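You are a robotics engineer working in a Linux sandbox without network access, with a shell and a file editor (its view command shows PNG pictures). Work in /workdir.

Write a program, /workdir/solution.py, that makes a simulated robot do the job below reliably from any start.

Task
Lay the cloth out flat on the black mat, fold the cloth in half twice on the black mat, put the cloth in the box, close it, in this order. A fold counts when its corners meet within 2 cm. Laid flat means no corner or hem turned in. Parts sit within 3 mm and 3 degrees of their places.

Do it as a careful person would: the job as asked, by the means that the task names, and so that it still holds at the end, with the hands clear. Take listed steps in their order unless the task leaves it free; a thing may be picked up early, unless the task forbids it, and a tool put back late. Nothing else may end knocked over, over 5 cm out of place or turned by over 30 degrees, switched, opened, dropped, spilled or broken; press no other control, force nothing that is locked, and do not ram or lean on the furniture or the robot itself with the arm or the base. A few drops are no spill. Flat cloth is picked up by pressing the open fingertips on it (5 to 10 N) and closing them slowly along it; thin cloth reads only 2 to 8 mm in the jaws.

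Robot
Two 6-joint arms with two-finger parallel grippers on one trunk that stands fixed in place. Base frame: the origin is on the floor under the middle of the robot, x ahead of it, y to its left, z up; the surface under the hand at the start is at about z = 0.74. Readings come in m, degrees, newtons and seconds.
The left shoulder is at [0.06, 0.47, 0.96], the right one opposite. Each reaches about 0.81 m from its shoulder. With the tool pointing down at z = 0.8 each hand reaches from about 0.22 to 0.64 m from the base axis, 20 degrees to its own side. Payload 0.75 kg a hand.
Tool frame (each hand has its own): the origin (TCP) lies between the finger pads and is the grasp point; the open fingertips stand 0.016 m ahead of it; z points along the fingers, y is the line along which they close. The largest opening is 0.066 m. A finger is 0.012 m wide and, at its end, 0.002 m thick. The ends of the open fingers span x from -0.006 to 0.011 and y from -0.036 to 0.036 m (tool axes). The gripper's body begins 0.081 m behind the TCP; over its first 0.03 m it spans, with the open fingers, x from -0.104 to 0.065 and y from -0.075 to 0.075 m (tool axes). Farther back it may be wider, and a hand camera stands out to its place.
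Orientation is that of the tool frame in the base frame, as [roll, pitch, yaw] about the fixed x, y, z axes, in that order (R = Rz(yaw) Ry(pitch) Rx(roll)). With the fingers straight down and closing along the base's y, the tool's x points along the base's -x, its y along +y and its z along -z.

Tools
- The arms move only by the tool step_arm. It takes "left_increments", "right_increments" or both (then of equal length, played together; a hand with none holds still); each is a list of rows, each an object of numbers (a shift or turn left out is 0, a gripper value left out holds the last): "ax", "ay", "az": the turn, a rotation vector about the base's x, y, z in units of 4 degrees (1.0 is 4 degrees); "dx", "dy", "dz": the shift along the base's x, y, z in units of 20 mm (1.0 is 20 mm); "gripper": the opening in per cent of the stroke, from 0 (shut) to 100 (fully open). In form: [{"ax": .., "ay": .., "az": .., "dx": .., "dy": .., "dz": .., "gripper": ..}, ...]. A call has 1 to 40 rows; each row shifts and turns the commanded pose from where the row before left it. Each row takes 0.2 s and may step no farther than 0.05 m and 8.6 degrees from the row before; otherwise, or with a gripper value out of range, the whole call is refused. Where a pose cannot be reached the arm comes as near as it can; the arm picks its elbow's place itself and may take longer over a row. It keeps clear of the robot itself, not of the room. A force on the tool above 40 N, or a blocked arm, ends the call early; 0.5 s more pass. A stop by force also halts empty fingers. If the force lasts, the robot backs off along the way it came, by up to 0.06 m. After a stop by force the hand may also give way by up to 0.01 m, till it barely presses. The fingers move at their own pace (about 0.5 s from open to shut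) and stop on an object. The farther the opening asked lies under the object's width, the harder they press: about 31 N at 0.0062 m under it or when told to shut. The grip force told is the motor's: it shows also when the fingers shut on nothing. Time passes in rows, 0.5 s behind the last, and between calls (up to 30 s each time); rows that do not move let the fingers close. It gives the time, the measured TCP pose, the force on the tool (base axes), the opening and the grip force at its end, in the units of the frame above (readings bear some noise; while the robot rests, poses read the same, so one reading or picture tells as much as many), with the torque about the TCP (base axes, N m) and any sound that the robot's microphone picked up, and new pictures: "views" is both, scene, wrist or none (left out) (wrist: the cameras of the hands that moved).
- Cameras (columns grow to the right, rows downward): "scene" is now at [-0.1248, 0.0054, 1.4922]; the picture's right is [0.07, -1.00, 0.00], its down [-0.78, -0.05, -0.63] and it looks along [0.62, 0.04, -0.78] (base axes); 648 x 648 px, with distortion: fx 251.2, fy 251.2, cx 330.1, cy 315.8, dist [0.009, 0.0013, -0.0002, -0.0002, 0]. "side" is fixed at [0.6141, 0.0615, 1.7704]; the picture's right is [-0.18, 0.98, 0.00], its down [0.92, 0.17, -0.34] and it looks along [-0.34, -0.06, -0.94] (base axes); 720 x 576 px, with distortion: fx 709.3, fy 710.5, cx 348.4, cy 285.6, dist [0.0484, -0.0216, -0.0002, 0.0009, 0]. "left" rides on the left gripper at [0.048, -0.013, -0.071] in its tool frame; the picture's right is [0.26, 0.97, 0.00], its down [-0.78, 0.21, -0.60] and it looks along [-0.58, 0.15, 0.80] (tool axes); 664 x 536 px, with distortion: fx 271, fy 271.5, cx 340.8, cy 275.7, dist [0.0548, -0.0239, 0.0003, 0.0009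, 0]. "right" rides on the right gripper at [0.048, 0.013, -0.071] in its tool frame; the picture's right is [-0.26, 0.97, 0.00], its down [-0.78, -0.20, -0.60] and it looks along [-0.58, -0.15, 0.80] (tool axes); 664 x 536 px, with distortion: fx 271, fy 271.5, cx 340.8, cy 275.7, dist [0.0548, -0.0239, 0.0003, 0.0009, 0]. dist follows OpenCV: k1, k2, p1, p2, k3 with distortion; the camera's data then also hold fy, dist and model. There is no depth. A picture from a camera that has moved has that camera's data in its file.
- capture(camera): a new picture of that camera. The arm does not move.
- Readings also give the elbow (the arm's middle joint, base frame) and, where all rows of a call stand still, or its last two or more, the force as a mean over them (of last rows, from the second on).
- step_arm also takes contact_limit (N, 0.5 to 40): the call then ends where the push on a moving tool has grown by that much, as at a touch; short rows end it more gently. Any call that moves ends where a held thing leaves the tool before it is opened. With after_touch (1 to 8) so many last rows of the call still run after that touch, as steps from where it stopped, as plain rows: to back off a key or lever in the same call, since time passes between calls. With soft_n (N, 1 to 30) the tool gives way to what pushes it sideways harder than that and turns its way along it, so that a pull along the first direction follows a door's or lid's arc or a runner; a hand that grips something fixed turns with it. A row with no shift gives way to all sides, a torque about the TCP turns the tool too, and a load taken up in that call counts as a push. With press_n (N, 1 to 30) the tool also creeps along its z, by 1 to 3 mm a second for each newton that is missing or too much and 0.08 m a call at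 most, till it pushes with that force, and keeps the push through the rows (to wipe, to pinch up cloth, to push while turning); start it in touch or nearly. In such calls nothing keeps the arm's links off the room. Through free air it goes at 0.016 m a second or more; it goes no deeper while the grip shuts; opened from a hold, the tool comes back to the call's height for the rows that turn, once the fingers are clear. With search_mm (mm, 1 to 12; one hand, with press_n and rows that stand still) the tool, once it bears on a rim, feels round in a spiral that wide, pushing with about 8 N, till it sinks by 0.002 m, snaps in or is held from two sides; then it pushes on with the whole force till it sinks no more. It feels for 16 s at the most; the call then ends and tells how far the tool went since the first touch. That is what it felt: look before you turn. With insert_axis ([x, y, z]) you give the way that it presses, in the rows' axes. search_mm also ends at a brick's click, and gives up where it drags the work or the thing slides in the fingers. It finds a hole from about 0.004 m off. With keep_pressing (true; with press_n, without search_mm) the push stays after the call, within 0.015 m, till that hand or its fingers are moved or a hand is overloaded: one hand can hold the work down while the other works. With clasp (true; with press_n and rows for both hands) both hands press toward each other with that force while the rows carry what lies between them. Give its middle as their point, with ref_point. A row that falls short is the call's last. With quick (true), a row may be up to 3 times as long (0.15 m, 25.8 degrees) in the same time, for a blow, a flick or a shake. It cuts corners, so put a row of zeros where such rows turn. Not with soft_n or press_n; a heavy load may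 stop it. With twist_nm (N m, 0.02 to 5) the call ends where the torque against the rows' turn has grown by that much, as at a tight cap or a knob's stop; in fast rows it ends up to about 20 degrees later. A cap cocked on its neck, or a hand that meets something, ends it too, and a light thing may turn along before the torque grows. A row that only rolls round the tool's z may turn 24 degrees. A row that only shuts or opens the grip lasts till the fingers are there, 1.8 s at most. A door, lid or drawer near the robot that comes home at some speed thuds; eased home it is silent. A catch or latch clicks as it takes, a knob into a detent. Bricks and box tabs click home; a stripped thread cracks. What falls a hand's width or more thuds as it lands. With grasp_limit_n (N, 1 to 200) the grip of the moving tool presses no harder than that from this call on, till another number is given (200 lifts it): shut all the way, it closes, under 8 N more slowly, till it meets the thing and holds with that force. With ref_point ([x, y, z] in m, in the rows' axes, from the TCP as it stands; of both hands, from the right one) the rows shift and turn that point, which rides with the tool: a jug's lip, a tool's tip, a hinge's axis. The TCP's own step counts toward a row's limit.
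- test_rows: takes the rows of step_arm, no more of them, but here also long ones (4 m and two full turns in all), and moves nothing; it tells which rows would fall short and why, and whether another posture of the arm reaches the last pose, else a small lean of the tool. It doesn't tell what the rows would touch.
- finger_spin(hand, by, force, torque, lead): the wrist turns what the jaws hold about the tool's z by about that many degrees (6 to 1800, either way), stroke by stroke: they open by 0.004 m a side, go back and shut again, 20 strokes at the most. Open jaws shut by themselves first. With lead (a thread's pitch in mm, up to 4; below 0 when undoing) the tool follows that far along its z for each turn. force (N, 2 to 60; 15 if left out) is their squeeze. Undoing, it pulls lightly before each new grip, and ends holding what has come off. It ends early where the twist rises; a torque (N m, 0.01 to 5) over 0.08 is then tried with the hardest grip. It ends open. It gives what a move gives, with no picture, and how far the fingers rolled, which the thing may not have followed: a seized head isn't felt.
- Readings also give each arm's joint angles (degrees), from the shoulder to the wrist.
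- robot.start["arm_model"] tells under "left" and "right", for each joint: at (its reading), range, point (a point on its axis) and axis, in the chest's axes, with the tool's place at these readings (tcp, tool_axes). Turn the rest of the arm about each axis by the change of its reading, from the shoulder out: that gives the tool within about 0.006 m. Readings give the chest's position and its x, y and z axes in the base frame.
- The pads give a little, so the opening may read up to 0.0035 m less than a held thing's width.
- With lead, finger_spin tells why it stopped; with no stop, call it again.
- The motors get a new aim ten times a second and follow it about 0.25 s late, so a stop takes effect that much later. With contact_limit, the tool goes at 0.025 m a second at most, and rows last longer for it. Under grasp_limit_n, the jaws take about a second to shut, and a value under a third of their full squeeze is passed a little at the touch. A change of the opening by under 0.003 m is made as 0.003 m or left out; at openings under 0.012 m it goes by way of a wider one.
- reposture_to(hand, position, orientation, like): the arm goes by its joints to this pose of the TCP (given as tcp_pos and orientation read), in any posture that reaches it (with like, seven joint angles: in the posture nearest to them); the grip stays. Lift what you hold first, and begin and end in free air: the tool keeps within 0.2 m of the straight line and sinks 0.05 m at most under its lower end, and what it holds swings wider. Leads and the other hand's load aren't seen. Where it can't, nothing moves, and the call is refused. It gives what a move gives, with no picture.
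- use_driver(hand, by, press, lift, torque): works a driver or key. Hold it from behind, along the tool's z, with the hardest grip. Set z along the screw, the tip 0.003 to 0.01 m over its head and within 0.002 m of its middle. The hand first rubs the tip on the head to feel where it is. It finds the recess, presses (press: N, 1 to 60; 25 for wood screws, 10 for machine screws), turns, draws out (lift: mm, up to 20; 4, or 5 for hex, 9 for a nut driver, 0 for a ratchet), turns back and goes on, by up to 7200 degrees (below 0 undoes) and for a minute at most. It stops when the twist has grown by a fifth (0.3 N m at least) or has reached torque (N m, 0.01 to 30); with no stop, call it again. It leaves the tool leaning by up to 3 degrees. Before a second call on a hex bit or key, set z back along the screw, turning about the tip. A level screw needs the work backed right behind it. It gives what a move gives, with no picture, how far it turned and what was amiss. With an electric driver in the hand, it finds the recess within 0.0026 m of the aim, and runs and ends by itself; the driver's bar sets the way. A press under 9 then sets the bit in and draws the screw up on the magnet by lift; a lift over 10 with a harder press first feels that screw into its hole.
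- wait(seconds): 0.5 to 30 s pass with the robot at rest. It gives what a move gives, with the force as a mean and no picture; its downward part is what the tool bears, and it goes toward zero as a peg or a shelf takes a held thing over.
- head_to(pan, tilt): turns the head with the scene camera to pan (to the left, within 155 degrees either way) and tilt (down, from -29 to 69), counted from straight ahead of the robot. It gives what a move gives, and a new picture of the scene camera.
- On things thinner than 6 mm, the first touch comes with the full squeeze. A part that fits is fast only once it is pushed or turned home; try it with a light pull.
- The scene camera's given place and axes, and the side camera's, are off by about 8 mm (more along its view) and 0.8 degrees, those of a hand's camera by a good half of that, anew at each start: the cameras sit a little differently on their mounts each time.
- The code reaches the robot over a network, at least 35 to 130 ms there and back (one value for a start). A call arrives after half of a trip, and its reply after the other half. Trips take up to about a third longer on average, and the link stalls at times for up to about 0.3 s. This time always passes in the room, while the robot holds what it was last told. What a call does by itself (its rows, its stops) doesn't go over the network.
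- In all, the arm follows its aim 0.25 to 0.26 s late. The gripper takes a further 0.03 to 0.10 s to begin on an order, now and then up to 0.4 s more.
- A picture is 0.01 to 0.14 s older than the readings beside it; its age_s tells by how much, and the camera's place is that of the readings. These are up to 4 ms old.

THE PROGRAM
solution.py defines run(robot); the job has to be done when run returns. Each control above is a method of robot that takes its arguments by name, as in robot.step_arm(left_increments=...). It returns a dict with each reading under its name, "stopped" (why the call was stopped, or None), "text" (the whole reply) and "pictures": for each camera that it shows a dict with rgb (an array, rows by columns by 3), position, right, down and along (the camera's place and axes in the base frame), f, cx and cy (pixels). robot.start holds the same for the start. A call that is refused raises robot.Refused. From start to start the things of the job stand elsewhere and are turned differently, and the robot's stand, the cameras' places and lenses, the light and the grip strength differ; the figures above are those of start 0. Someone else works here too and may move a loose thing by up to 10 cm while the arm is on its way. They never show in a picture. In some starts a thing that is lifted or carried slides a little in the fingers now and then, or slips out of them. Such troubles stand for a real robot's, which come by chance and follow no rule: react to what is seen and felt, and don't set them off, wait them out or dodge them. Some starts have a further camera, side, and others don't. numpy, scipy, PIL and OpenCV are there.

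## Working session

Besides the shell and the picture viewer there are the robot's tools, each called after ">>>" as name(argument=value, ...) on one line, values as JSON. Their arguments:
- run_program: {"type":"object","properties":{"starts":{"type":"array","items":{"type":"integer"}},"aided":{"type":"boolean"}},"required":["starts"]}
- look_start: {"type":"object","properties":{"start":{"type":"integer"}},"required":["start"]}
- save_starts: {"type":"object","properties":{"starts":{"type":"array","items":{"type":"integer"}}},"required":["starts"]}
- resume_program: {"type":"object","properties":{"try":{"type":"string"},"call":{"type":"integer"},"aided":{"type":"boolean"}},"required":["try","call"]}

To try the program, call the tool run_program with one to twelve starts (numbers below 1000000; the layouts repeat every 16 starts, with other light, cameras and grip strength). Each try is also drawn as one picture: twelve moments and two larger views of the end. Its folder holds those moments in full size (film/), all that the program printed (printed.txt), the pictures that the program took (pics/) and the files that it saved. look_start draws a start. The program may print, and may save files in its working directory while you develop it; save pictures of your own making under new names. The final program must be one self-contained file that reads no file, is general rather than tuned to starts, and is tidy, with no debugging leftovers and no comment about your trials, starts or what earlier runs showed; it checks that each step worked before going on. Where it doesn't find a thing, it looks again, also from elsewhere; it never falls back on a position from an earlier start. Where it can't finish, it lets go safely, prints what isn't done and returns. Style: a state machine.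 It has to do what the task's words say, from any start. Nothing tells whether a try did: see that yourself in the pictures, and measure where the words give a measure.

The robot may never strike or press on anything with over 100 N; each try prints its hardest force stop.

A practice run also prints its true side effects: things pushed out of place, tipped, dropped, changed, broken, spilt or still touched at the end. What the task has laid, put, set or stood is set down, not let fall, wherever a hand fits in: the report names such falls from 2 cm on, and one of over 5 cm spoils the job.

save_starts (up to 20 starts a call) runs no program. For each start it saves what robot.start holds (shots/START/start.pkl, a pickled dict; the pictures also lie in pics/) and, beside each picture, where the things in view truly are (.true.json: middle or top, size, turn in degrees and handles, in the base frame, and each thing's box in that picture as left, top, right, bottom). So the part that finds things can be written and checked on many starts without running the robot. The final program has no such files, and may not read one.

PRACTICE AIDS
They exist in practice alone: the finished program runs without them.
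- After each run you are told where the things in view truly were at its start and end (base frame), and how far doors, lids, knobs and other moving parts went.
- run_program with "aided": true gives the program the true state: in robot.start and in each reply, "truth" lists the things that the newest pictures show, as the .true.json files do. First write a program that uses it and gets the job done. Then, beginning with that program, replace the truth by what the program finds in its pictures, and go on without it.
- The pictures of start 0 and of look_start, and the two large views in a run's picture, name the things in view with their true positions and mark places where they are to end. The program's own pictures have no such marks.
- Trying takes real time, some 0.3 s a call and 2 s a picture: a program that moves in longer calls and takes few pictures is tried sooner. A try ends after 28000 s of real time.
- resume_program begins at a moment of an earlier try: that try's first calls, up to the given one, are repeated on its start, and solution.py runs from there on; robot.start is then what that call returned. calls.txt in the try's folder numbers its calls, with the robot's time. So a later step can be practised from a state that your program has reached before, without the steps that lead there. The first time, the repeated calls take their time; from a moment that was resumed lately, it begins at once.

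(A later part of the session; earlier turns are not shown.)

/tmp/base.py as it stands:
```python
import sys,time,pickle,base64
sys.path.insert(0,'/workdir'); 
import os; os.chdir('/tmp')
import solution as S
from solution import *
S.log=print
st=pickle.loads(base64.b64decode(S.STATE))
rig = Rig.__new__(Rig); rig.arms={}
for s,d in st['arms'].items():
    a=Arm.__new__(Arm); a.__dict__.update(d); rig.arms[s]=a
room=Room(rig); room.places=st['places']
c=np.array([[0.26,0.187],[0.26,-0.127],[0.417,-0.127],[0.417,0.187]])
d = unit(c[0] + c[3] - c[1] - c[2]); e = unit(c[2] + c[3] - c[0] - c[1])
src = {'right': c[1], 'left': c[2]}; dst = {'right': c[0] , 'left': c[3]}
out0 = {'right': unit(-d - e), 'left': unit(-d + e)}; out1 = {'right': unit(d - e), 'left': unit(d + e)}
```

```bash
cd /workdir; cat src/e_sight.py src/g_spread.py
```

```text
# ---------------------------------------------------------------- the cloth in pictures

def yellowness(view):
    """Above zero on the cloth, below zero elsewhere."""
    if not hasattr(view, "yellow"):
        red, green, blue = cv2.GaussianBlur(balanced(view), (0, 0), 0.7).transpose(2, 0, 1)
        strength = red - blue - 0.25 * red - 0.28
        hue = 8.0 * (green - blue - 0.6 * (red - blue))
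        view.yellow = np.clip(np.minimum(strength, hue), -0.5, 0.5)
    return view.yellow


class Outline:
    """The cloth's outline on the mat: what every view that sees a spot takes for cloth."""
    CELL = 0.002
    ORIGIN = np.array([0.14, -0.64])
    SHAPE = (360, 630)

    def __init__(self, views, height=0.002):
        cells = np.indices(self.SHAPE).reshape(2, -1).T
        points = np.c_[self.ORIGIN + cells * self.CELL, np.full(len(cells), TABLE + height)]
        score = np.full(len(cells), np.inf)
        for view in views:
            values, seen = sample(view, yellowness(view), points)
            score = np.where(seen, np.minimum(score, values), score)
        self.views = views
        self.seen = np.isfinite(score).reshape(self.SHAPE)
        mask = ndimage.binary_closing(self.seen & (score.reshape(self.SHAPE) > 0), iterations=1)
        labels, count = ndimage.label(mask)
        self.mask = ndimage.binary_fill_holes(labels == 1 + np.argmax(np.bincount(labels.ravel(), minlength=2)[1:]))
        self.area = float(self.mask.sum()) * self.CELL ** 2
        self.points = self.ORIGIN + np.argwhere(self.mask) * self.CELL
        self.middle = self.points.mean(0) if self.area else None
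        self.rim = self.trace_rim() if self.area else None

    def cells(self, points):
        return tuple(np.clip(np.round((points - self.ORIGIN) / self.CELL).astype(int), 0, np.array(self.SHAPE) - 1).T)

    def seen_at(self, points):
        return self.seen[self.cells(points)]

    def covers(self, points):
        return self.mask[self.cells(points)]

    def trace_rim(self):
        """The outline as points one cell apart, counter-clockwise."""
        rim = max(cv2.findContours(self.mask.astype(np.uint8), cv2.RETR_EXTERNAL, cv2.CHAIN_APPROX_NONE)[0], key=len)
        rim = ndimage.gaussian_filter1d(self.ORIGIN + rim[:, 0, ::-1] * self.CELL, 1.0, axis=0, mode="wrap")
        closed = np.vstack([rim, rim[:1]])
        way = np.r_[0, np.cumsum(np.linalg.norm(np.diff(closed, axis=0), axis=1))]
        steps = np.arange(0, max(way[-1], self.CELL), self.CELL)
        rim = np.c_[np.interp(steps, way, closed[:, 0]), np.interp(steps, way, closed[:, 1])]
        return rim if (rim[:, 0] * np.roll(rim[:, 1], -1) - rim[:, 1] * np.roll(rim[:, 0], -1)).sum() > 0 else rim[::-1]

    def angles(self, span):
        """The inner angle at each rim point between the points `span` before and behind it."""
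        k = round(span / self.CELL)
        ahead, back = np.roll(self.rim, -k, axis=0) - self.rim, np.roll(self.rim, k, axis=0) - self.rim
        start = np.degrees(np.arctan2(ahead[:, 1], ahead[:, 0]))
        angle = (np.degrees(np.arctan2(back[:, 1], back[:, 0])) - start) % 360
        return angle, start + angle / 2

    def tips(self):
        """Places where the outline sticks out, each with how little it looks like a free corner."""
        (fine, _), (middle, inward), (wide, _) = self.angles(0.010), self.angles(0.026), self.angles(0.046)
        sharp = 0.6 * fine + 0.4 * middle
        found = []
        for i in np.flatnonzero((sharp == ndimage.minimum_filter1d(sharp, 25, mode="wrap")) & (middle < 150)):
            bow = 0.0
            for way in (1, -1):
                side = self.rim[(i + way * np.arange(2, 24)) % len(self.rim)]
                bow += np.abs((side - side[0]) @ across(unit(side[-1] - side[0]))).max()
            doubt = abs(middle[i] - 88) / 25 + abs(wide[i] - 85) / 30 + max(0.0, fine[i] - 105) / 15 + bow / 0.008
            found.append(Tip(i, self.rim[i], -direction(inward[i]), doubt))
        return sorted(found, key=lambda tip: tip.doubt)

    def corners(self):
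        """Where the lines of the four edges meet: near left, near right, far right, far left."""
        corners = cv2.boxPoints(cv2.minAreaRect(self.points.astype(np.float32))).astype(float)
        for reach in (0.03, 0.012, 0.006):
            lines = []
            for a, b in zip(corners, np.roll(corners, -1, axis=0)):
                u = unit(b - a)
                share = (self.rim - a) @ u / max(norm(b - a), 1e-6)
                edge = self.rim[(np.abs(share - 0.5) < 0.35) & (np.abs((self.rim - a) @ across(u)) < reach)]
                line = cv2.fitLine(edge.astype(np.float32), cv2.DIST_HUBER, 0.002, 1e-4, 1e-4).ravel() if len(edge) > 5 else np.r_[u, a]
                lines.append(line.astype(float) if abs(line[:2] @ u) > 0.9 else np.r_[u, a])
            corners = np.array([a[2:] + a[:2] * np.linalg.lstsq(np.c_[a[:2], -b[:2]], b[2:] - a[2:], rcond=None)[0][0]
                                for a, b in zip(np.roll(lines, 1, axis=0), lines)])
        if across(corners[1] - corners[0]) @ (corners[2] - corners[1]) < 0:
            corners = corners[::-1]
        return np.roll(corners, -int(np.argmin((corners + np.roll(corners, -1, axis=0))[:, 0])), axis=0)


class Square:
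    """An outline measured as a four-sided shape."""

    def __init__(self, outline):
        self.corners = corners = outline.corners()
        self.middle = corners.mean(0)
        self.sides = np.linalg.norm(np.roll(corners, -1, axis=0) - corners, axis=1)         # near, right, far, left
        self.outward = np.array([unit(unit(c - a) + unit(c - b)) for a, c, b in zip(np.roll(corners, 1, axis=0), corners, np.roll(corners, -1, axis=0))])
        self.skew = abs(norm(corners[0] - corners[2]) - norm(corners[1] - corners[3]))
        self.share = outline.area / CLOTH ** 2
        self.blunt = np.array([np.linalg.norm(outline.rim - corner, axis=1).min() for corner in corners])
        ring = corners.astype(np.float32)
        inner = outline.rim[np.linalg.norm(outline.rim[:, None] - corners, axis=2).min(1) > 0.05]
        self.ragged = max((abs(cv2.pointPolygonTest(ring, tuple(map(float, point)), True)) for point in inner[::2]), default=1.0)
        log('SQUARE', (self.sides * 1000).round(), 'skew %.0f share %.3f ragged %.0f' % (self.skew * 1000, self.share, self.ragged * 1000), 'blunt', (self.blunt * 1000).round())  #dev


class Tip:
    def __init__(self, index, point, outward, doubt):
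        self.index, self.point, self.outward, self.doubt = index, point, outward, doubt


# ---------------------------------------------------------------- looking round

class Eyes:
    """Takes the cameras to where they see a thing, and keeps the room's places up to date."""
    HEAD = (0.0, 45.0)

    def __init__(self, rig, room):
        self.rig, self.room = rig, room

    def viewpoint(self, side, target, distance, roll=0.0, least=0, beyond=-1.0):
        """The most upright free pose that shows the target from at least `beyond` to the hand's own side."""
        for lean in range(least, 70, 4):
            pose = self.rig.viewpoint(side, target, distance, lean, roll)
            if self.rig.arms[side].margin(*pose) > 2.0 and self.room.clearance(*pose) > 0.02 and pose[0][1] * SIGN[side] > beyond:
                return pose
        return None

    def views_from(self, poses):
        poses = {side: pose for side, pose in poses.items() if pose}
        if poses:
            self.rig.swing(poses, rest=2)
        return [self.rig.look(side) for side in poses]

    def turn_head(self, pan, tilt):
        self.rig.take(self.rig.robot.head_to(pan=pan, tilt=tilt))

    def lookouts(self):
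        """Views of the whole table: from the head first, then from elsewhere."""
        self.rig.park(opening=0.0)
        yield self.rig.look("scene")
        for pan in (25.0, -25.0):
            self.turn_head(pan, self.HEAD[1] + 8.0)
            view = self.rig.look("scene")
            self.turn_head(*self.HEAD)
            yield view
        for y in (0.35, 0.12):
            yield from self.views_from({side: self.viewpoint(side, at_height((0.48, y * SIGN[side]), TABLE), 0.45, beyond=0.12) for side in SIDES})

    def search(self, kind, foot=TABLE):
        """Rough place of the lid or the box."""
        for view in self.lookouts():
            place = search_block(view, kind, foot)
            if place is not None:
                place, agreeing = fit_place([view], kind, place, (8, 4) if view.q is None else (30, 12, 5), foot)
                if agreeing:
                    return place
        raise Trouble("the %s is nowhere to be seen" % kind)

    def survey(self):
        """Finds box and lid, and calibrates arms and cameras on their outlines."""
        rig = self.rig
        self.turn_head(*self.HEAD)
        for _ in range(3):
            places = {kind: self.search(kind) for kind in NEAREST_HAND}
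            targets = {side: at_height(places[kind], TABLE + 0.02) for kind, side in NEAREST_HAND.items()}
            kinds = {side: kind for kind, side in NEAREST_HAND.items()}
            scene = rig.look("scene")
            sightings = [(kind, scene) for kind in places]
            for distance, lean, roll in ((0.42, 35, 0), (0.34, 20, 65), (0.30, -8, 40), (0.36, 5, -20), (0.33, 20, -70), (0.27, 10, 0)):
                poses = {side: self.viewpoint(side, targets[side], distance, roll * SIGN[side], lean) for side in SIDES}
                sightings += [(kinds[view.name], view) for view in self.views_from(poses)]
            for side in SIDES:
                rig.park()
                for distance, roll in ((0.36, 0), (0.32, 50), (0.32, -50)):
                    pose = self.viewpoint(side, targets[OTHER[side]], distance, roll)
                    sightings += [(kinds[OTHER[side]], view) for view in self.views_from({side: pose})]
            rig.park()
            places, agrees = calibrate(rig, sightings, places)
            log('SURVEY', places, np.array(agrees) * 1)  #dev
            own = [[agree for (kind, view), agree in zip(sightings, agrees) if view.name == side and kind == kinds[side]] for side in SIDES]
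            if all(agrees[:2]) and all(len(flags) >= 4 and sum(flags) >= len(flags) - 1 for flags in own):
                self.room.places = places
                return
        raise Trouble("the cameras do not agree on box and lid")

    def find(self, kind, side, foot=TABLE):
        """Place of the lid (with its handle's heading) or the box, as this hand's camera sees it."""
        place = self.room.places[kind]
        for attempt in range(4):
            if attempt:
                place = self.search(kind, foot)
            self.rig.park([OTHER[side]])
            views = []
            for distance, roll in ((0.33, 40.0), (0.30, -30.0)):
                views += self.views_from({side: self.viewpoint(side, at_height(place, foot + 0.02), distance, roll + 10.0 * attempt)})
            if not views:
                continue
            place, agreeing = fit_place(views, kind, place, (16, 7, 4), foot)
            log('FIND', kind, side, place, agreeing)  #dev
            if agreeing >= 38 * len(views):
                if kind == "lid":
                    place[2] = handle_heading(views, place, foot)
                self.room.places[kind] = place
                return place
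        raise Trouble("the %s cannot be made out" % kind)

    def watch(self, view):
        """Notices where box or lid have been moved."""
        for kind, place in self.room.places.items():
            if view.q is None and fit_place([view], kind, place, (4,))[1] < 25:
                found = search_block(view, kind)
                log('WATCH', kind, place, found)  #dev
                if found is not None:
                    self.room.places[kind] = fit_place([view], kind, found, (8, 4))[0]

    def cloth(self, height=0.002):
        """The cloth's outline, from two to four views of the hands' cameras."""
        for view in self.lookouts():
            rough = Outline([view], 0.01)
            if rough.area > 0.004:
                self.watch(view)
                break
        else:
            raise Trouble("the cloth is nowhere to be seen")
        low, high = rough.points.min(0), rough.points.max(0)
        middle, reach = (low + high) / 2, max(0.04, (high[0] - low[0]) / 2 - 0.07)
        views = []
        for ahead in (-reach - 0.02, reach - 0.02) if norm(high - low) > 0.26 or rough.area < 0.02 else (-0.05,):
            poses = {}
            for side in SIDES:
                target = at_height(middle + [ahead, 0.03 * SIGN[side]], TABLE)
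                roll = 0.8 * heading(target - self.rig.arms[side].shoulder)
                poses[side] = self.viewpoint(side, target, 0.42, roll, beyond=middle[1] * SIGN[side] + 0.11)
            views += self.views_from(poses)
        outline = Outline(views, height)
        if (outline.seen_at(rough.points)).mean() < 0.99:
            outline = Outline(views + [view], height)
        if outline.area < 0.003:
            raise Trouble("the cloth cannot be made out")
        JOB.record(outline)  #dev
        return outline

# ---------------------------------------------------------------- spreading

class Spreader:
    """Takes the cloth by two corners, lets it hang between the hands and lays it down trailing."""
    LANE = -0.005                 # y of the laid cloth's middle
    NEAR, FAR = 0.275, 0.56       # x of the hands at the end of a lay towards or away from the robot
    INSET, OPENING = 0.018, 0.050
    COMB, TUCK, SLOPE = 0.004, 0.004, ((0.024, 0.010), (0.008, 0.007), (0.0, 0.002))

    def __init__(self, rig, room, eyes, hands):
        self.rig, self.room, self.eyes, self.hands = rig, room, eyes, hands
        self.held = []            # where the corners that were held last have been laid
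        self.chance = np.random.default_rng(0)

    def corner_grips(self, side, tip):
        """One finger comes down beyond the tip and draws the cloth against the other."""
        return self.room.grips(side, tip.point - tip.outward * self.INSET, heading(tip.outward), self.OPENING, leeway=30)

    def choose(self, outline):
        """The tips to take, by hand, and the grips for them; corners that hung free are the safest."""
        tips = outline.tips()[:8]
        wide = outline.area > 0.6 * CLOTH ** 2
        doubts = [tip.doubt + self.chance.normal(0.0, 0.2) + (2.0 if wide else 3.5) * any(norm(tip.point - p) < 0.07 for p in self.held) for tip in tips]
        grips = [{side: self.corner_grips(side, tip) for side in SIDES} for tip in tips]
        pairs = []
        for a, left in enumerate(tips):
            for b, right in enumerate(tips):
                gap = norm(left.point - right.point)
                if gap > 0.08 and (left.point - right.point)[1] > -0.3 * gap:
                    short = 50 * max(0.0, 0.29 - gap) if wide else 10 * max(0.0, 0.24 - gap)
                    pairs.append((doubts[a] + doubts[b] + 60 * max(0.0, gap - 0.33) + short, a, b))
        pairs.sort()
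        for cost, a, b in pairs:
            both = self.room.together(grips[a]["left"], grips[b]["right"], 0.04)
            if both and cost < pairs[0][0] + 4.0:
                return {"left": tips[a], "right": tips[b]}, both
        single = [(doubt + options[side][0].cost / 30 - 8.0 * SIGN[side] * (tip.point - outline.middle)[1], k, side)
                  for k, (tip, doubt, options) in enumerate(zip(tips, doubts, grips)) for side in SIDES if options[side]]
        if not single:
            raise Trouble("the cloth is out of reach")
        _, k, side = min(single)
        return {side: tips[k]}, grips[k][side][:1]

    def step(self, outline):
        """One go at opening the cloth further."""
        tips, grips = self.choose(outline)
        JOB.chosen(tips, grips)  #dev
        if len(grips) == 1:
            self.rig.park([OTHER[grips[0].side]])
        self.hands.approach(grips)
        if not self.hands.pinch(grips, lift=0.02):
            self.hands.let_go(list(tips))
        elif len(grips) == 1:
            self.draw_out(grips[0].side)
        else:
            line = tips["left"].point - tips["right"].point
            self.lay(tips, 1.0 if (outline.middle - tips["left"].point) @ across(line) > 0 else -1.0)

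    def draw_out(self, side):
        """Draws one held corner to the near side of its own hand."""
        hands = self.hands
        end = np.array([0.30, self.LANE + 0.16 * SIGN[side]])
        hands.carry({side: [(point, hands.closing(side)) for point in (at_height(hands.tip(side), 0.86), at_height(end, 0.80), at_height(end, 0.755))]})
        hands.let_go([side])
        self.held = []

    def lay(self, tips, way):
        """Lays the cloth with the hands going away from the robot (way 1) or towards it (way -1)."""
        hands = self.hands
        outward = {side: direction(SIGN[side] * (90.0 - 45.0 * way)) for side in SIDES}
        first = {side: hands.closing(side) for side in SIDES}
        twist = {side: wrap(heading(outward[side]) - heading(tips[side].outward)) for side in SIDES}
        closing = {side: first[side] + twist[side] for side in SIDES}
        span = max(min(hands.span(), 0.17), hands.span() - 0.03)
        start, end = 0.42 - 0.05 * way, self.FAR if way > 0 else self.NEAR
        line, middle = hands.tip("left") - hands.tip("right"), (hands.tip("left") + hands.tip("right")) / 2
        ways = {side: [(at_height(hands.tip(side), 0.84), first[side])] for side in SIDES}
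        for t in np.linspace(0.25, 1.0, 4):
            point = at_height(middle[:2] + t * (np.array([start, self.LANE]) - middle[:2]), 0.84 + 0.23 * t)
            half = direction(heading(line) + t * wrap(90.0 - heading(line))) * span / 2
            for side in SIDES:
                ways[side].append((point + at_height(half, 0.0) * SIGN[side], first[side] + twist[side] * t))
        hands.carry(ways)
        span = hands.stretch(0.40)
        JOB.hung(span)  #dev
        span = min(span - 0.010, 0.38)
        way_down = ((0.32, 1.07), (0.29, 1.0), (0.13, 0.83), (0.04, 0.775), (0.0, 0.752))
        hands.carry({side: [((end - way * back, self.LANE + SIGN[side] * span / 2, z), closing[side]) for back, z in way_down] for side in SIDES})
        self.held = [hands.tip(side)[:2] for side in SIDES]
        hands.let_go(SIDES)

    def comb(self, square, indices):
        """Strokes tips that stand up or lie over the cloth outwards, with a finger that barely clears it."""
        hands, routes = self.hands, {}
        for k in indices:
            side, out = square_side(k), square.outward[k]
            grips = self.room.grips(side, square.corners[k] + out * 0.020, heading(out), 0.03, leeway=15)
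            if grips:
                end = raised(tilted(grips[0].pose, out, 0.006, 0.03), self.COMB)
                routes[side] = [moved(end, -out * 0.06), end]
        if routes:
            hands.approach([Grip(side, route[0], None, 0.03, 0.0) for side, route in routes.items()])
            self.rig.settle({side: route[0] for side, route in routes.items()}, step=0.012, tries=2)
            JOB.tips('comb', routes)  #dev
            hands.skim(routes)
            JOB.tips('combed', routes)  #dev
            hands.lift_off(list(routes))

    def untuck(self, square, indices):
        """Presses tips that curl under from outside onto the mat and draws them out."""
        hands, routes, shifts = self.hands, {}, {}
        for k in indices:
            side, out = square_side(k), square.outward[k]
            grips = self.room.grips(side, square.corners[k] - out * (square.blunt[k] + self.TUCK), heading(out), 0.0, leeway=15)
            if grips:
                routes[side] = [raised(moved(grips[0].pose, out * back), height) for back, height in self.SLOPE]
                shifts[side] = out * (square.blunt[k] + self.TUCK)
        if routes:
            hands.approach([Grip(side, route[0], None, 0.0, 0.0) for side, route in routes.items()])
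            self.rig.settle({side: route[0] for side, route in routes.items()}, step=0.012, tries=2)
            JOB.tips('untuck', routes)  #dev
            hands.skim(routes, 0.004)
            poses = {side: route[-1] for side, route in routes.items()}
            hands.touch_down(poses, 5.0, settle=False)
            JOB.tips('pressed', routes)  #dev
            hands.drag(poses, shifts, 5.0)
            hands.lift_off(list(routes))


def square_side(corner):
    """The hand for a corner: near left, near right, far right or far left."""
    return "left" if corner in (0, 3) else "right"
```

```bash
cd /workdir; cat src/h_fold.py src/g_box.py dev/base.py dev/e37.py dev/devhdr.py dev/mk.sh dev/mkr.sh
```

```text
# ---------------------------------------------------------------- folding

class Folder:
    """Folds by lifting the fold line and laying the two halves down together, their corners trailing."""
    HANG = 0.92               # height of the fingertips while the halves hang free
    FIRST, SECOND, TRAVEL, RETREAT = 0.056, 0.036, 0.18, 0.022

    def __init__(self, rig, room, hands):
        self.rig, self.room, self.hands = rig, room, hands

    def lay(self, start, way, travel, line):
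        """Carries the held fold line to `start`, turns it to the heading `line` and lays it down along `way`."""
        hands = self.hands
        tips = {side: hands.tip(side)[:2] for side in SIDES}
        middle = (tips["left"] + tips["right"]) / 2
        twist = wrap(line - heading(tips["left"] - tips["right"]))
        course = [(middle, 0.80, 0.0), (middle, self.HANG, 0.0), (start, self.HANG, twist)]
        course += [(start + way * gone, z, twist) for gone, z in ((0.02, 0.878), (0.14, 0.785), (travel - 0.015, 0.762), (travel, 0.753))]
        hands.carry({side: [(at_height(point, z) + rot_z(angle) @ at_height(tips[side] - middle, 0.0), hands.closing(side) + angle)
                            for point, z, angle in course] for side in SIDES}, step=0.015, rest=2)
        JOB.truth('laid %s' % [self.rig.arms[k].opening for k in SIDES])  #dev
        hands.let_go(SIDES, 0.04)

    def once(self, square):
        """Folds the flat cloth across the middle of its left and right hems; False if it was not picked up."""
        corners = square.corners
        middles = {"left": (corners[0] + corners[3]) / 2, "right": (corners[1] + corners[2]) / 2}
        line = unit(middles["left"] - middles["right"])
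        grips = self.room.together(*[self.room.grips(side, middles[side] - SIGN[side] * line * 0.010, heading(across(line)), self.FIRST)
                                     for side in SIDES], 0.04)
        if not grips:
            raise Trouble("the hems are out of reach")
        self.hands.approach(grips)
        if not self.hands.pinch(grips, tries=3):
            self.hands.let_go(SIDES)
            return False
        self.lay(np.array([0.228, -0.02]), direction(0.0), 0.205, 90.0)
        return True

    def twice(self, outline, square):
        """Folds the strip across the middle of its hems, which are near, and of its folded edge.

        A pinch takes only the upper layer, so one hand draws that back for the other to take the hem under it.
        """
        rig, room, hands = self.rig, self.room, self.hands
        along = unit(square.corners[0] + square.corners[3] - square.corners[1] - square.corners[2])
        line = -across(along)
        depths = (outline.rim[np.abs((outline.rim - square.middle) @ along) < 0.025] - square.middle) @ line
        hem, fold = (square.middle + line * np.median(part) for part in (depths[depths < 0], depths[depths > 0]))
        grips = room.together(room.grips("left", hem + line * 0.001, heading(along), self.SECOND),
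                              room.grips("right", fold - line * 0.003, heading(along), self.SECOND), 0.014)
        if not grips:
            raise Trouble("the folded cloth is out of reach")
        left, right = grips
        log('GRIPS2', [(round(g.closing), round(lean_of(g.pose))) for g in grips])  #dev
        rig.park(["left"])
        pressing = {"right": moved(right.pose, -line * (self.RETREAT + 0.008))}
        hands.approach([Grip("right", pressing["right"], None, right.opening, 0.0)])
        hands.touch_down(pressing, 5.0)
        hands.drag(pressing, {"right": line * self.RETREAT}, 5.0)
        JOB.truth('retreat')  #dev
        rig.swing({"left": raised(moved(left.pose, along * 0.04 - line * 0.02), 0.10)}, left.opening, rest=0)
        rig.go({"left": raised(left.pose, 0.03)}, rest=0)
        JOB.close_up('left', 'hem')  #dev
        held = hands.pinch([left], lift=0.006, tries=3)
        hands.keep_going({"right": [raised(hands.pose("right"), 0.014), raised(right.pose, 0.016)]}, step=0.008, rest=0)
        if not (held and hands.pinch([right], tries=3)):
            hands.let_go(SIDES)
            return False
        JOB.truth('held')  #dev
        self.lay(np.array([(hem[0] + fold[0]) / 2, 0.10]), direction(-90.0), self.TRAVEL, 180.0)
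        return True

    def corner_grip(self, square, inset):
        """The left hand's grip, wide open, across the corner where the four corners of the cloth lie."""
        out = square.outward[0]
        grips = self.room.grips("left", square.corners[0] - out * inset, heading(across(out)), STROKE, leeway=15)
        if not grips:
            raise Trouble("the folded cloth is out of reach")
        self.rig.park(["right"])
        self.hands.approach(grips[:1])
        return grips[0]

    def herd(self, square):
        """Pushes the four corners together from both sides."""
        grip = self.corner_grip(square, 0.024)
        self.hands.touch_down({"left": grip.pose}, 5.0)
        self.hands.drag({"left": grip.pose}, {"left": np.zeros(2)}, 5.0, (STROKE, 0.022))
        self.hands.let_go(["left"], 0.045)

    def stow(self, square):
        """Lifts the folded cloth by its four corners and lays it along a diagonal of the box; False if it was not picked up."""
        hands, out, box = self.hands, square.outward[0], self.room.places["box"]
        if not hands.pinch([self.corner_grip(square, 0.024)]):
            hands.let_go(["left"])
            return False
        length = CLOTH / math.sqrt(2) - 0.02
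        way = max((direction(box[2] + 45.0 + 90.0 * k) for k in range(4)), key=lambda way: way @ out)
        floor, high = TABLE + 0.004, TABLE + BOX_HEIGHT + length + 0.03
        here, first = hands.tip("left")[:2], hands.closing("left")
        last = first + wrap(heading(way) - heading(out))
        hands.carry({"left": [(at_height(here - out * back, z), first) for back, z in ((0.02, 0.83), (0.09, 0.93), (0.10, high))]
                     + [(at_height(box[:2] - way * 0.07, z), last) for z in (high, floor + length + 0.01)]}, step=0.015, rest=3)
        JOB.truth('over %s' % self.rig.arms['left'].opening)  #dev
        hands.carry({"left": [(at_height(box[:2] + way * gone, floor + z), last) for gone, z in
                              ((-0.05, length - 0.025), (0.02, 0.11), (0.07, 0.045), (0.085, 0.008))]}, step=0.012, without=("box",))
        hands.let_go(["left"], 0.02)
        return True

# ---------------------------------------------------------------- box and lid

def taken_along(pose, place, goal, rise=0.0):
    """The pose of a hand once it has taken a thing from one place (x, y, yaw) to another."""
    Z = rot_z(goal[2] - place[2])
    return at_height(goal, rise) + Z @ (pose[0] - at_height(place, 0.0)), Z @ pose[1]


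class Mover:
    """Slides the box by a wall and carries the lid by its handle."""
    HANDLE = (0.013, 0.022)       # openings of the jaws on the lid's handle
    WALL = (0.0012, 0.009)        # and on the wall of the box
    SEAT = BOX_HEIGHT - LID_PLATE[0]

    def __init__(self, rig, room, eyes):
        self.rig, self.room, self.eyes = rig, room, eyes

    def jaws(self, side, opening):
        self.rig.play({side: [(self.rig.arms[side].goal, opening, 0.0)] * 4}, contact=True)

    def holds(self, side, openings):
        return openings[0] < self.rig.arms[side].opening < openings[1]

    def plan(self, grips, place, goals, rise=0.0):
        """The easiest grip, and the goal, with which the thing can be taken all the way."""
        options = [(grip.cost + abs(goal[2] - place[2]) / 12, grip, goal) for grip in grips for goal in goals]
        for _, grip, goal in sorted(options, key=lambda option: option[0]):
            arm = self.rig.arms[grip.side]
            way = [taken_along(grip.pose, place, place + (goal - place) * t, rise) for t in np.linspace(0, 1, 13)]
            joints = np.array([arm.joints_for(*pose) for pose in way])
            if min(arm.margin(*pose) for pose in way) > 1.5 and np.abs(np.diff(joints, axis=0)).max() < 90.0:
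                return grip, goal
        raise Trouble("no grip takes it all the way")

    def grasp(self, grip, openings):
        """Shuts the jaws on what lies under the grip; False, with the hand clear again, if it is not there."""
        rig, side = self.rig, grip.side
        rig.swing({side: raised(grip.pose, 0.11)}, grip.opening, rest=0)
        rig.go({side: raised(grip.pose, 0.035)})
        if rig.settle({side: grip.pose}, step=0.008, tries=2) and norm(rig.arms[side].p - grip.pose[0]) < 0.006:
            self.jaws(side, max(0.0, openings[0] - 0.005))
            log('  GRASP', side, rig.arms[side].opening, (rig.arms[side].p - grip.pose[0]) * 1000)  #dev
            if self.holds(side, openings):
                return True
        self.release(side, grip.opening)
        return False

    def release(self, side, opening):
        arm = self.rig.arms[side]
        self.jaws(side, opening)
        self.rig.follow({side: [raised((arm.p, arm.R), 0.03), raised((arm.p, arm.R), 0.11)]}, step=0.02, rest=0)

    def slide_box(self, spot):
        """One go at sliding the box to this spot."""
        box = self.eyes.find("box", "left")
        outward = max((direction(box[2] + 90.0 * k) for k in range(4)), key=lambda way: way @ (spot - box[:2]))
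        grips = self.room.grips("left", box[:2] + outward * (BOX_HALF - 0.0025), heading(outward), 0.035,
                                height=TABLE + BOX_HEIGHT - 0.02, without=("box",))
        grip, goal = self.plan(grips, box, [np.r_[spot, box[2]]])
        if self.grasp(grip, self.WALL):
            end = taken_along(grip.pose, box, goal)
            self.rig.follow({"left": [raised(grip.pose, 0.003), raised(end, 0.003), end]}, step=0.015, contact=True)
            self.release("left", 0.03)
            self.room.places["box"] = goal

    def take_lid(self, side, goals, foot=TABLE, rise=0.0):
        """Grasps the handle; returns the lid's place, the grip and the goal it suits, or None."""
        lid = self.eyes.find("lid", side, foot)
        grips = self.room.grips(side, lid, lid[2] + 90.0, 0.05, height=foot + LID_PLATE[1] + 0.005, without=("lid",))
        if not grips:
            return self.draw_lid(side, lid)
        goals = [np.r_[goal[:2], lid[2] + wrap(goal[2] - lid[2]) + extra] for goal in goals for extra in (-360.0, 0.0, 360.0)]
        grip, goal = self.plan(grips, lid, goals, rise)
        return (lid, grip, goal) if self.grasp(grip, self.HANDLE) else None

    def draw_lid(self, side, lid):
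        """Draws a lid that lies too far off for a level grip nearer, with the jaws loosely round its handle."""
        rig = self.rig
        wanted = {side: with_tip(at_height(lid, TABLE + LID_PLATE[1] + 0.014), hand_axes(self.room.natural(side, lid, lid[2] + 90.0)))}
        pose = self.room.bend(wanted, wanted, without=("lid",))[side]
        shift = unit(rig.arms[side].shoulder[:2] - lid[:2]) * 0.08
        rig.swing(self.room.bend({side: raised(pose, 0.10)}, {side: pose}), 0.05, rest=0)
        if rig.follow({side: [raised(pose, 0.035), pose]}, step=0.01):
            self.jaws(side, 0.026)
            rig.go({side: moved(pose, shift)}, step=0.012, contact=True)
            self.room.places["lid"] = lid + np.r_[shift, 0.0]
        self.release(side, 0.05)

    def move_lid(self, side, goals):
        """One go at setting the lid down at one of these places on the mat."""
        taken = self.take_lid(side, goals)
        if taken:
            lid, grip, goal = taken
            way = [taken_along(grip.pose, lid, lid + (goal - lid) * t, 0.016) for t in np.linspace(0, 1, 5)]
            if self.rig.follow({side: way}, step=0.02):
                self.rig.go({side: taken_along(grip.pose, lid, goal)}, step=0.006, contact=True)
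                self.room.places["lid"] = goal
            self.release(side, grip.opening)

    def close_box(self):
        """One go at setting the lid on the box."""
        rig, arm = self.rig, self.rig.arms["left"]
        box = self.eyes.find("box", "left")
        taken = self.take_lid("left", [box + [0.0, 0.0, 90.0 * k] for k in range(4)], rise=BOX_HEIGHT)
        if not taken:
            return
        lid, grip, goal = taken
        held = arm.p.copy(), arm.R.copy()
        rig.follow({"left": [taken_along(held, lid, lid + (goal - lid) * t, BOX_HEIGHT + 0.018) for t in np.linspace(0, 1, 5)]}, step=0.018)
        seat = taken_along(held, lid, goal, self.SEAT)
        rig.settle({"left": raised(seat, 0.016)}, within=0.0007, tries=4)
        log('  OVER', (arm.p - seat[0]) * 1000, turn_vector(arm.R @ seat[1].T), arm.opening, JOB.get('box lid'), JOB.get('cloth box')); JOB.dump([rig.look('left'), rig.look('scene')], 'over')  #dev
        rig.go({"left": raised(seat, -0.002)}, step=0.003, contact=True)
        log('  SEAT', (arm.p - seat[0]) * 1000, turn_vector(arm.R @ seat[1].T), arm.force, JOB.get('box lid'), JOB.get('cloth box'))  #dev
        self.release("left", grip.opening)
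        self.room.places["lid"] = goal
def setup(robot, resume=False):
    global JOB, rig, room, L, E, H, S, M, F, EXTRA
    if resume: rig, room, EXTRA = load_state(robot)
    else: rig = Rig(robot); room = Room(rig)
    JOB = L = Lab(rig, room)
    E = Eyes(rig, room); H = Hands(rig, room); S = Spreader(rig, room, E, H); M = Mover(rig, room, E); F = Folder(rig, room, H)

def clear():
    for _ in range(5):
        if square(room.places['lid'], BOX_HALF)[:, 1].max() < -0.30: break
        M.move_lid('right', [np.array([0.36, -0.47, 90.0 * k]) for k in range(4)]); rig.park(); E.watch(rig.look('scene'))
    for _ in range(4):
        if square(room.places['box'], BOX_HALF)[:, 1].min() > 0.225: break
        M.slide_box(np.array([0.41, 0.39])); rig.park(); E.watch(rig.look('scene'))
    log('CLEARED', room.places, L.get('box lid'), L.get('cloth box'))
import traceback
def guard(f, *a):
    try: return f(*a)
    except Trouble as e:
        log('TROUBLE', f.__name__, e); H.let_go(SIDES)

def look(text):
    L.text = text; o = E.cloth(); sq = Square(o); return o, sq

def cloth_part(rnd):
    for it in range(7):
        o, sq = look('%.0f/%.0f' % (S.INSET * 1000, S.OPENING * 1000))
        if sq.share > 0.88 and sq.sides.min() > 0.29: break
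        if it == 6: return
        guard(S.step, o)
    save_state(rig, room, 'sq', S.held); corner_report(o, sq, 'laid')
    S.TUCK = rnd.choice([0.001, 0.005, 0.009]); log('TUCK', S.TUCK)
    def true_state(k):
        i = int(np.linalg.norm(L.oc[:, :2] - sq.corners[k], axis=1).argmin()); return norm(sq.corners[k] - L.oc[i, :2]), L.oc[i, 2] - TABLE
    for rnd_ in range(2):
        did = False
        for pair in ((0, 1), (2, 3)):
            ks = [k for k in pair if true_state(k)[0] > 0.008 and true_state(k)[1] < 0.0025]
            if ks: guard(S.untuck, sq, ks); did = True
        if did: o, sq = look('untucked'); corner_report(o, sq, 'untucked')
        did = False
        for pair in ((0, 1), (2, 3)):
            ks = [k for k in pair if true_state(k)[0] > 0.008 and true_state(k)[1] >= 0.0025]
            if ks: guard(S.comb, sq, ks); did = True
        if did: o, sq = look('combed'); corner_report(o, sq, 'combed')
    save_state(rig, room, 'flat')
    if not guard(F.once, sq): return
    o, sq = look('fold1'); save_state(rig, room, 'f1')
    F.SECOND = rnd.choice([0.036, 0.052]); log('SECOND', F.SECOND)
    if sq.share > 0.62 or not guard(F.twice, o, sq): return
    o, sq = look('fold2'); save_state(rig, room, 'f2')
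    guard(F.herd, sq); o, sq = look('herded')
    E.find('box', 'left'); guard(F.stow, sq); L.truth('stowed')
    v = E.views_from({'left': E.viewpoint('left', at_height(room.places['box'], TABLE), 0.33)}); L.dump(v); shot(topview(v[0], room.places['box'], 0.16, 480, 0.75), 'box')

def run(robot):
    setup(robot); E.survey(); rnd = np.random.default_rng(int(abs(robot.start['left_tcp_pos'][0]) * 1e4)); home = room.places['box'].copy()
    S.INSET, S.OPENING = [(0.018, 0.05), (0.010, 0.044), (0.004, 0.040)][rnd.integers(3)]; log('STYLE', S.INSET, S.OPENING)
    clear()
    try: cloth_part(rnd)
    except Exception: log(traceback.format_exc()); H.let_go(SIDES)
    rig.park(); save_state(rig, room, 'stowed')
    try:
        if norm(home[:2] - room.places['box'][:2]) > 0.02: M.slide_box(home[:2])
        M.move_lid('right', [np.array([0.305, -0.06, y]) for y in (90.0, -90.0)])
        M.close_box()
    except Exception: log(traceback.format_exc()); H.let_go(SIDES)
    rig.park(); log('END', L.get('box lid'), L.get('cloth box')); L.truth('end')

import pickle, builtins, time as _time
np.set_printoptions(precision=4, suppress=True, linewidth=170)
LOG = open("log.txt", "w")
def log(*a): builtins.print(*a, file=LOG, flush=True)
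def thing(r, n):
    t = [t for t in r.get('truth', []) if t['name'] == n]
    return t[0] if t else None
import sys
TRACE = open("trace.txt", "w")
def trace_call(rig, rows):
    f = sys._getframe(2); names = []
    while f and f.f_code.co_name != 'run' and len(names) < 6: names.append(f.f_code.co_name); f = f.f_back
    builtins.print('%.1f' % rig.reply['time'], len(next(iter(rows.values()))), '<'.join(names), *['%s %s o%.4f f%s' % (k[0], tip_of((a.p, a.R)).round(3), a.opening, a.force.round()) for k, a in rig.arms.items() if k + '_increments' in rows], rig.stopped or '', file=TRACE, flush=True)
#!/bin/bash
cd /workdir; cat src/[a-y]_*.py dev/devhdr.py dev/common.py "$@" > solution.py; python3 -m py_compile solution.py && echo built
#!/bin/bash
# mkr.sh RUN TAG files...
cd /workdir; run=$1; tag=$2; shift; shift
python3 - <<P
import base64,pickle,re
b=open('runs/$run/$tag.pkl','rb').read(); t=pickle.loads(b)['t']
open('dev/_state.py','w').write('STATE=%r\n'%base64.b64encode(b).decode())
print('time',t)
for l in open('runs/$run/calls.txt'):
    if re.search(r'\b%s\b'%re.escape('%.1f'%t),l[:60]): print(l[:100].rstrip())
P
dev/mk.sh dev/_state.py "$@"
```

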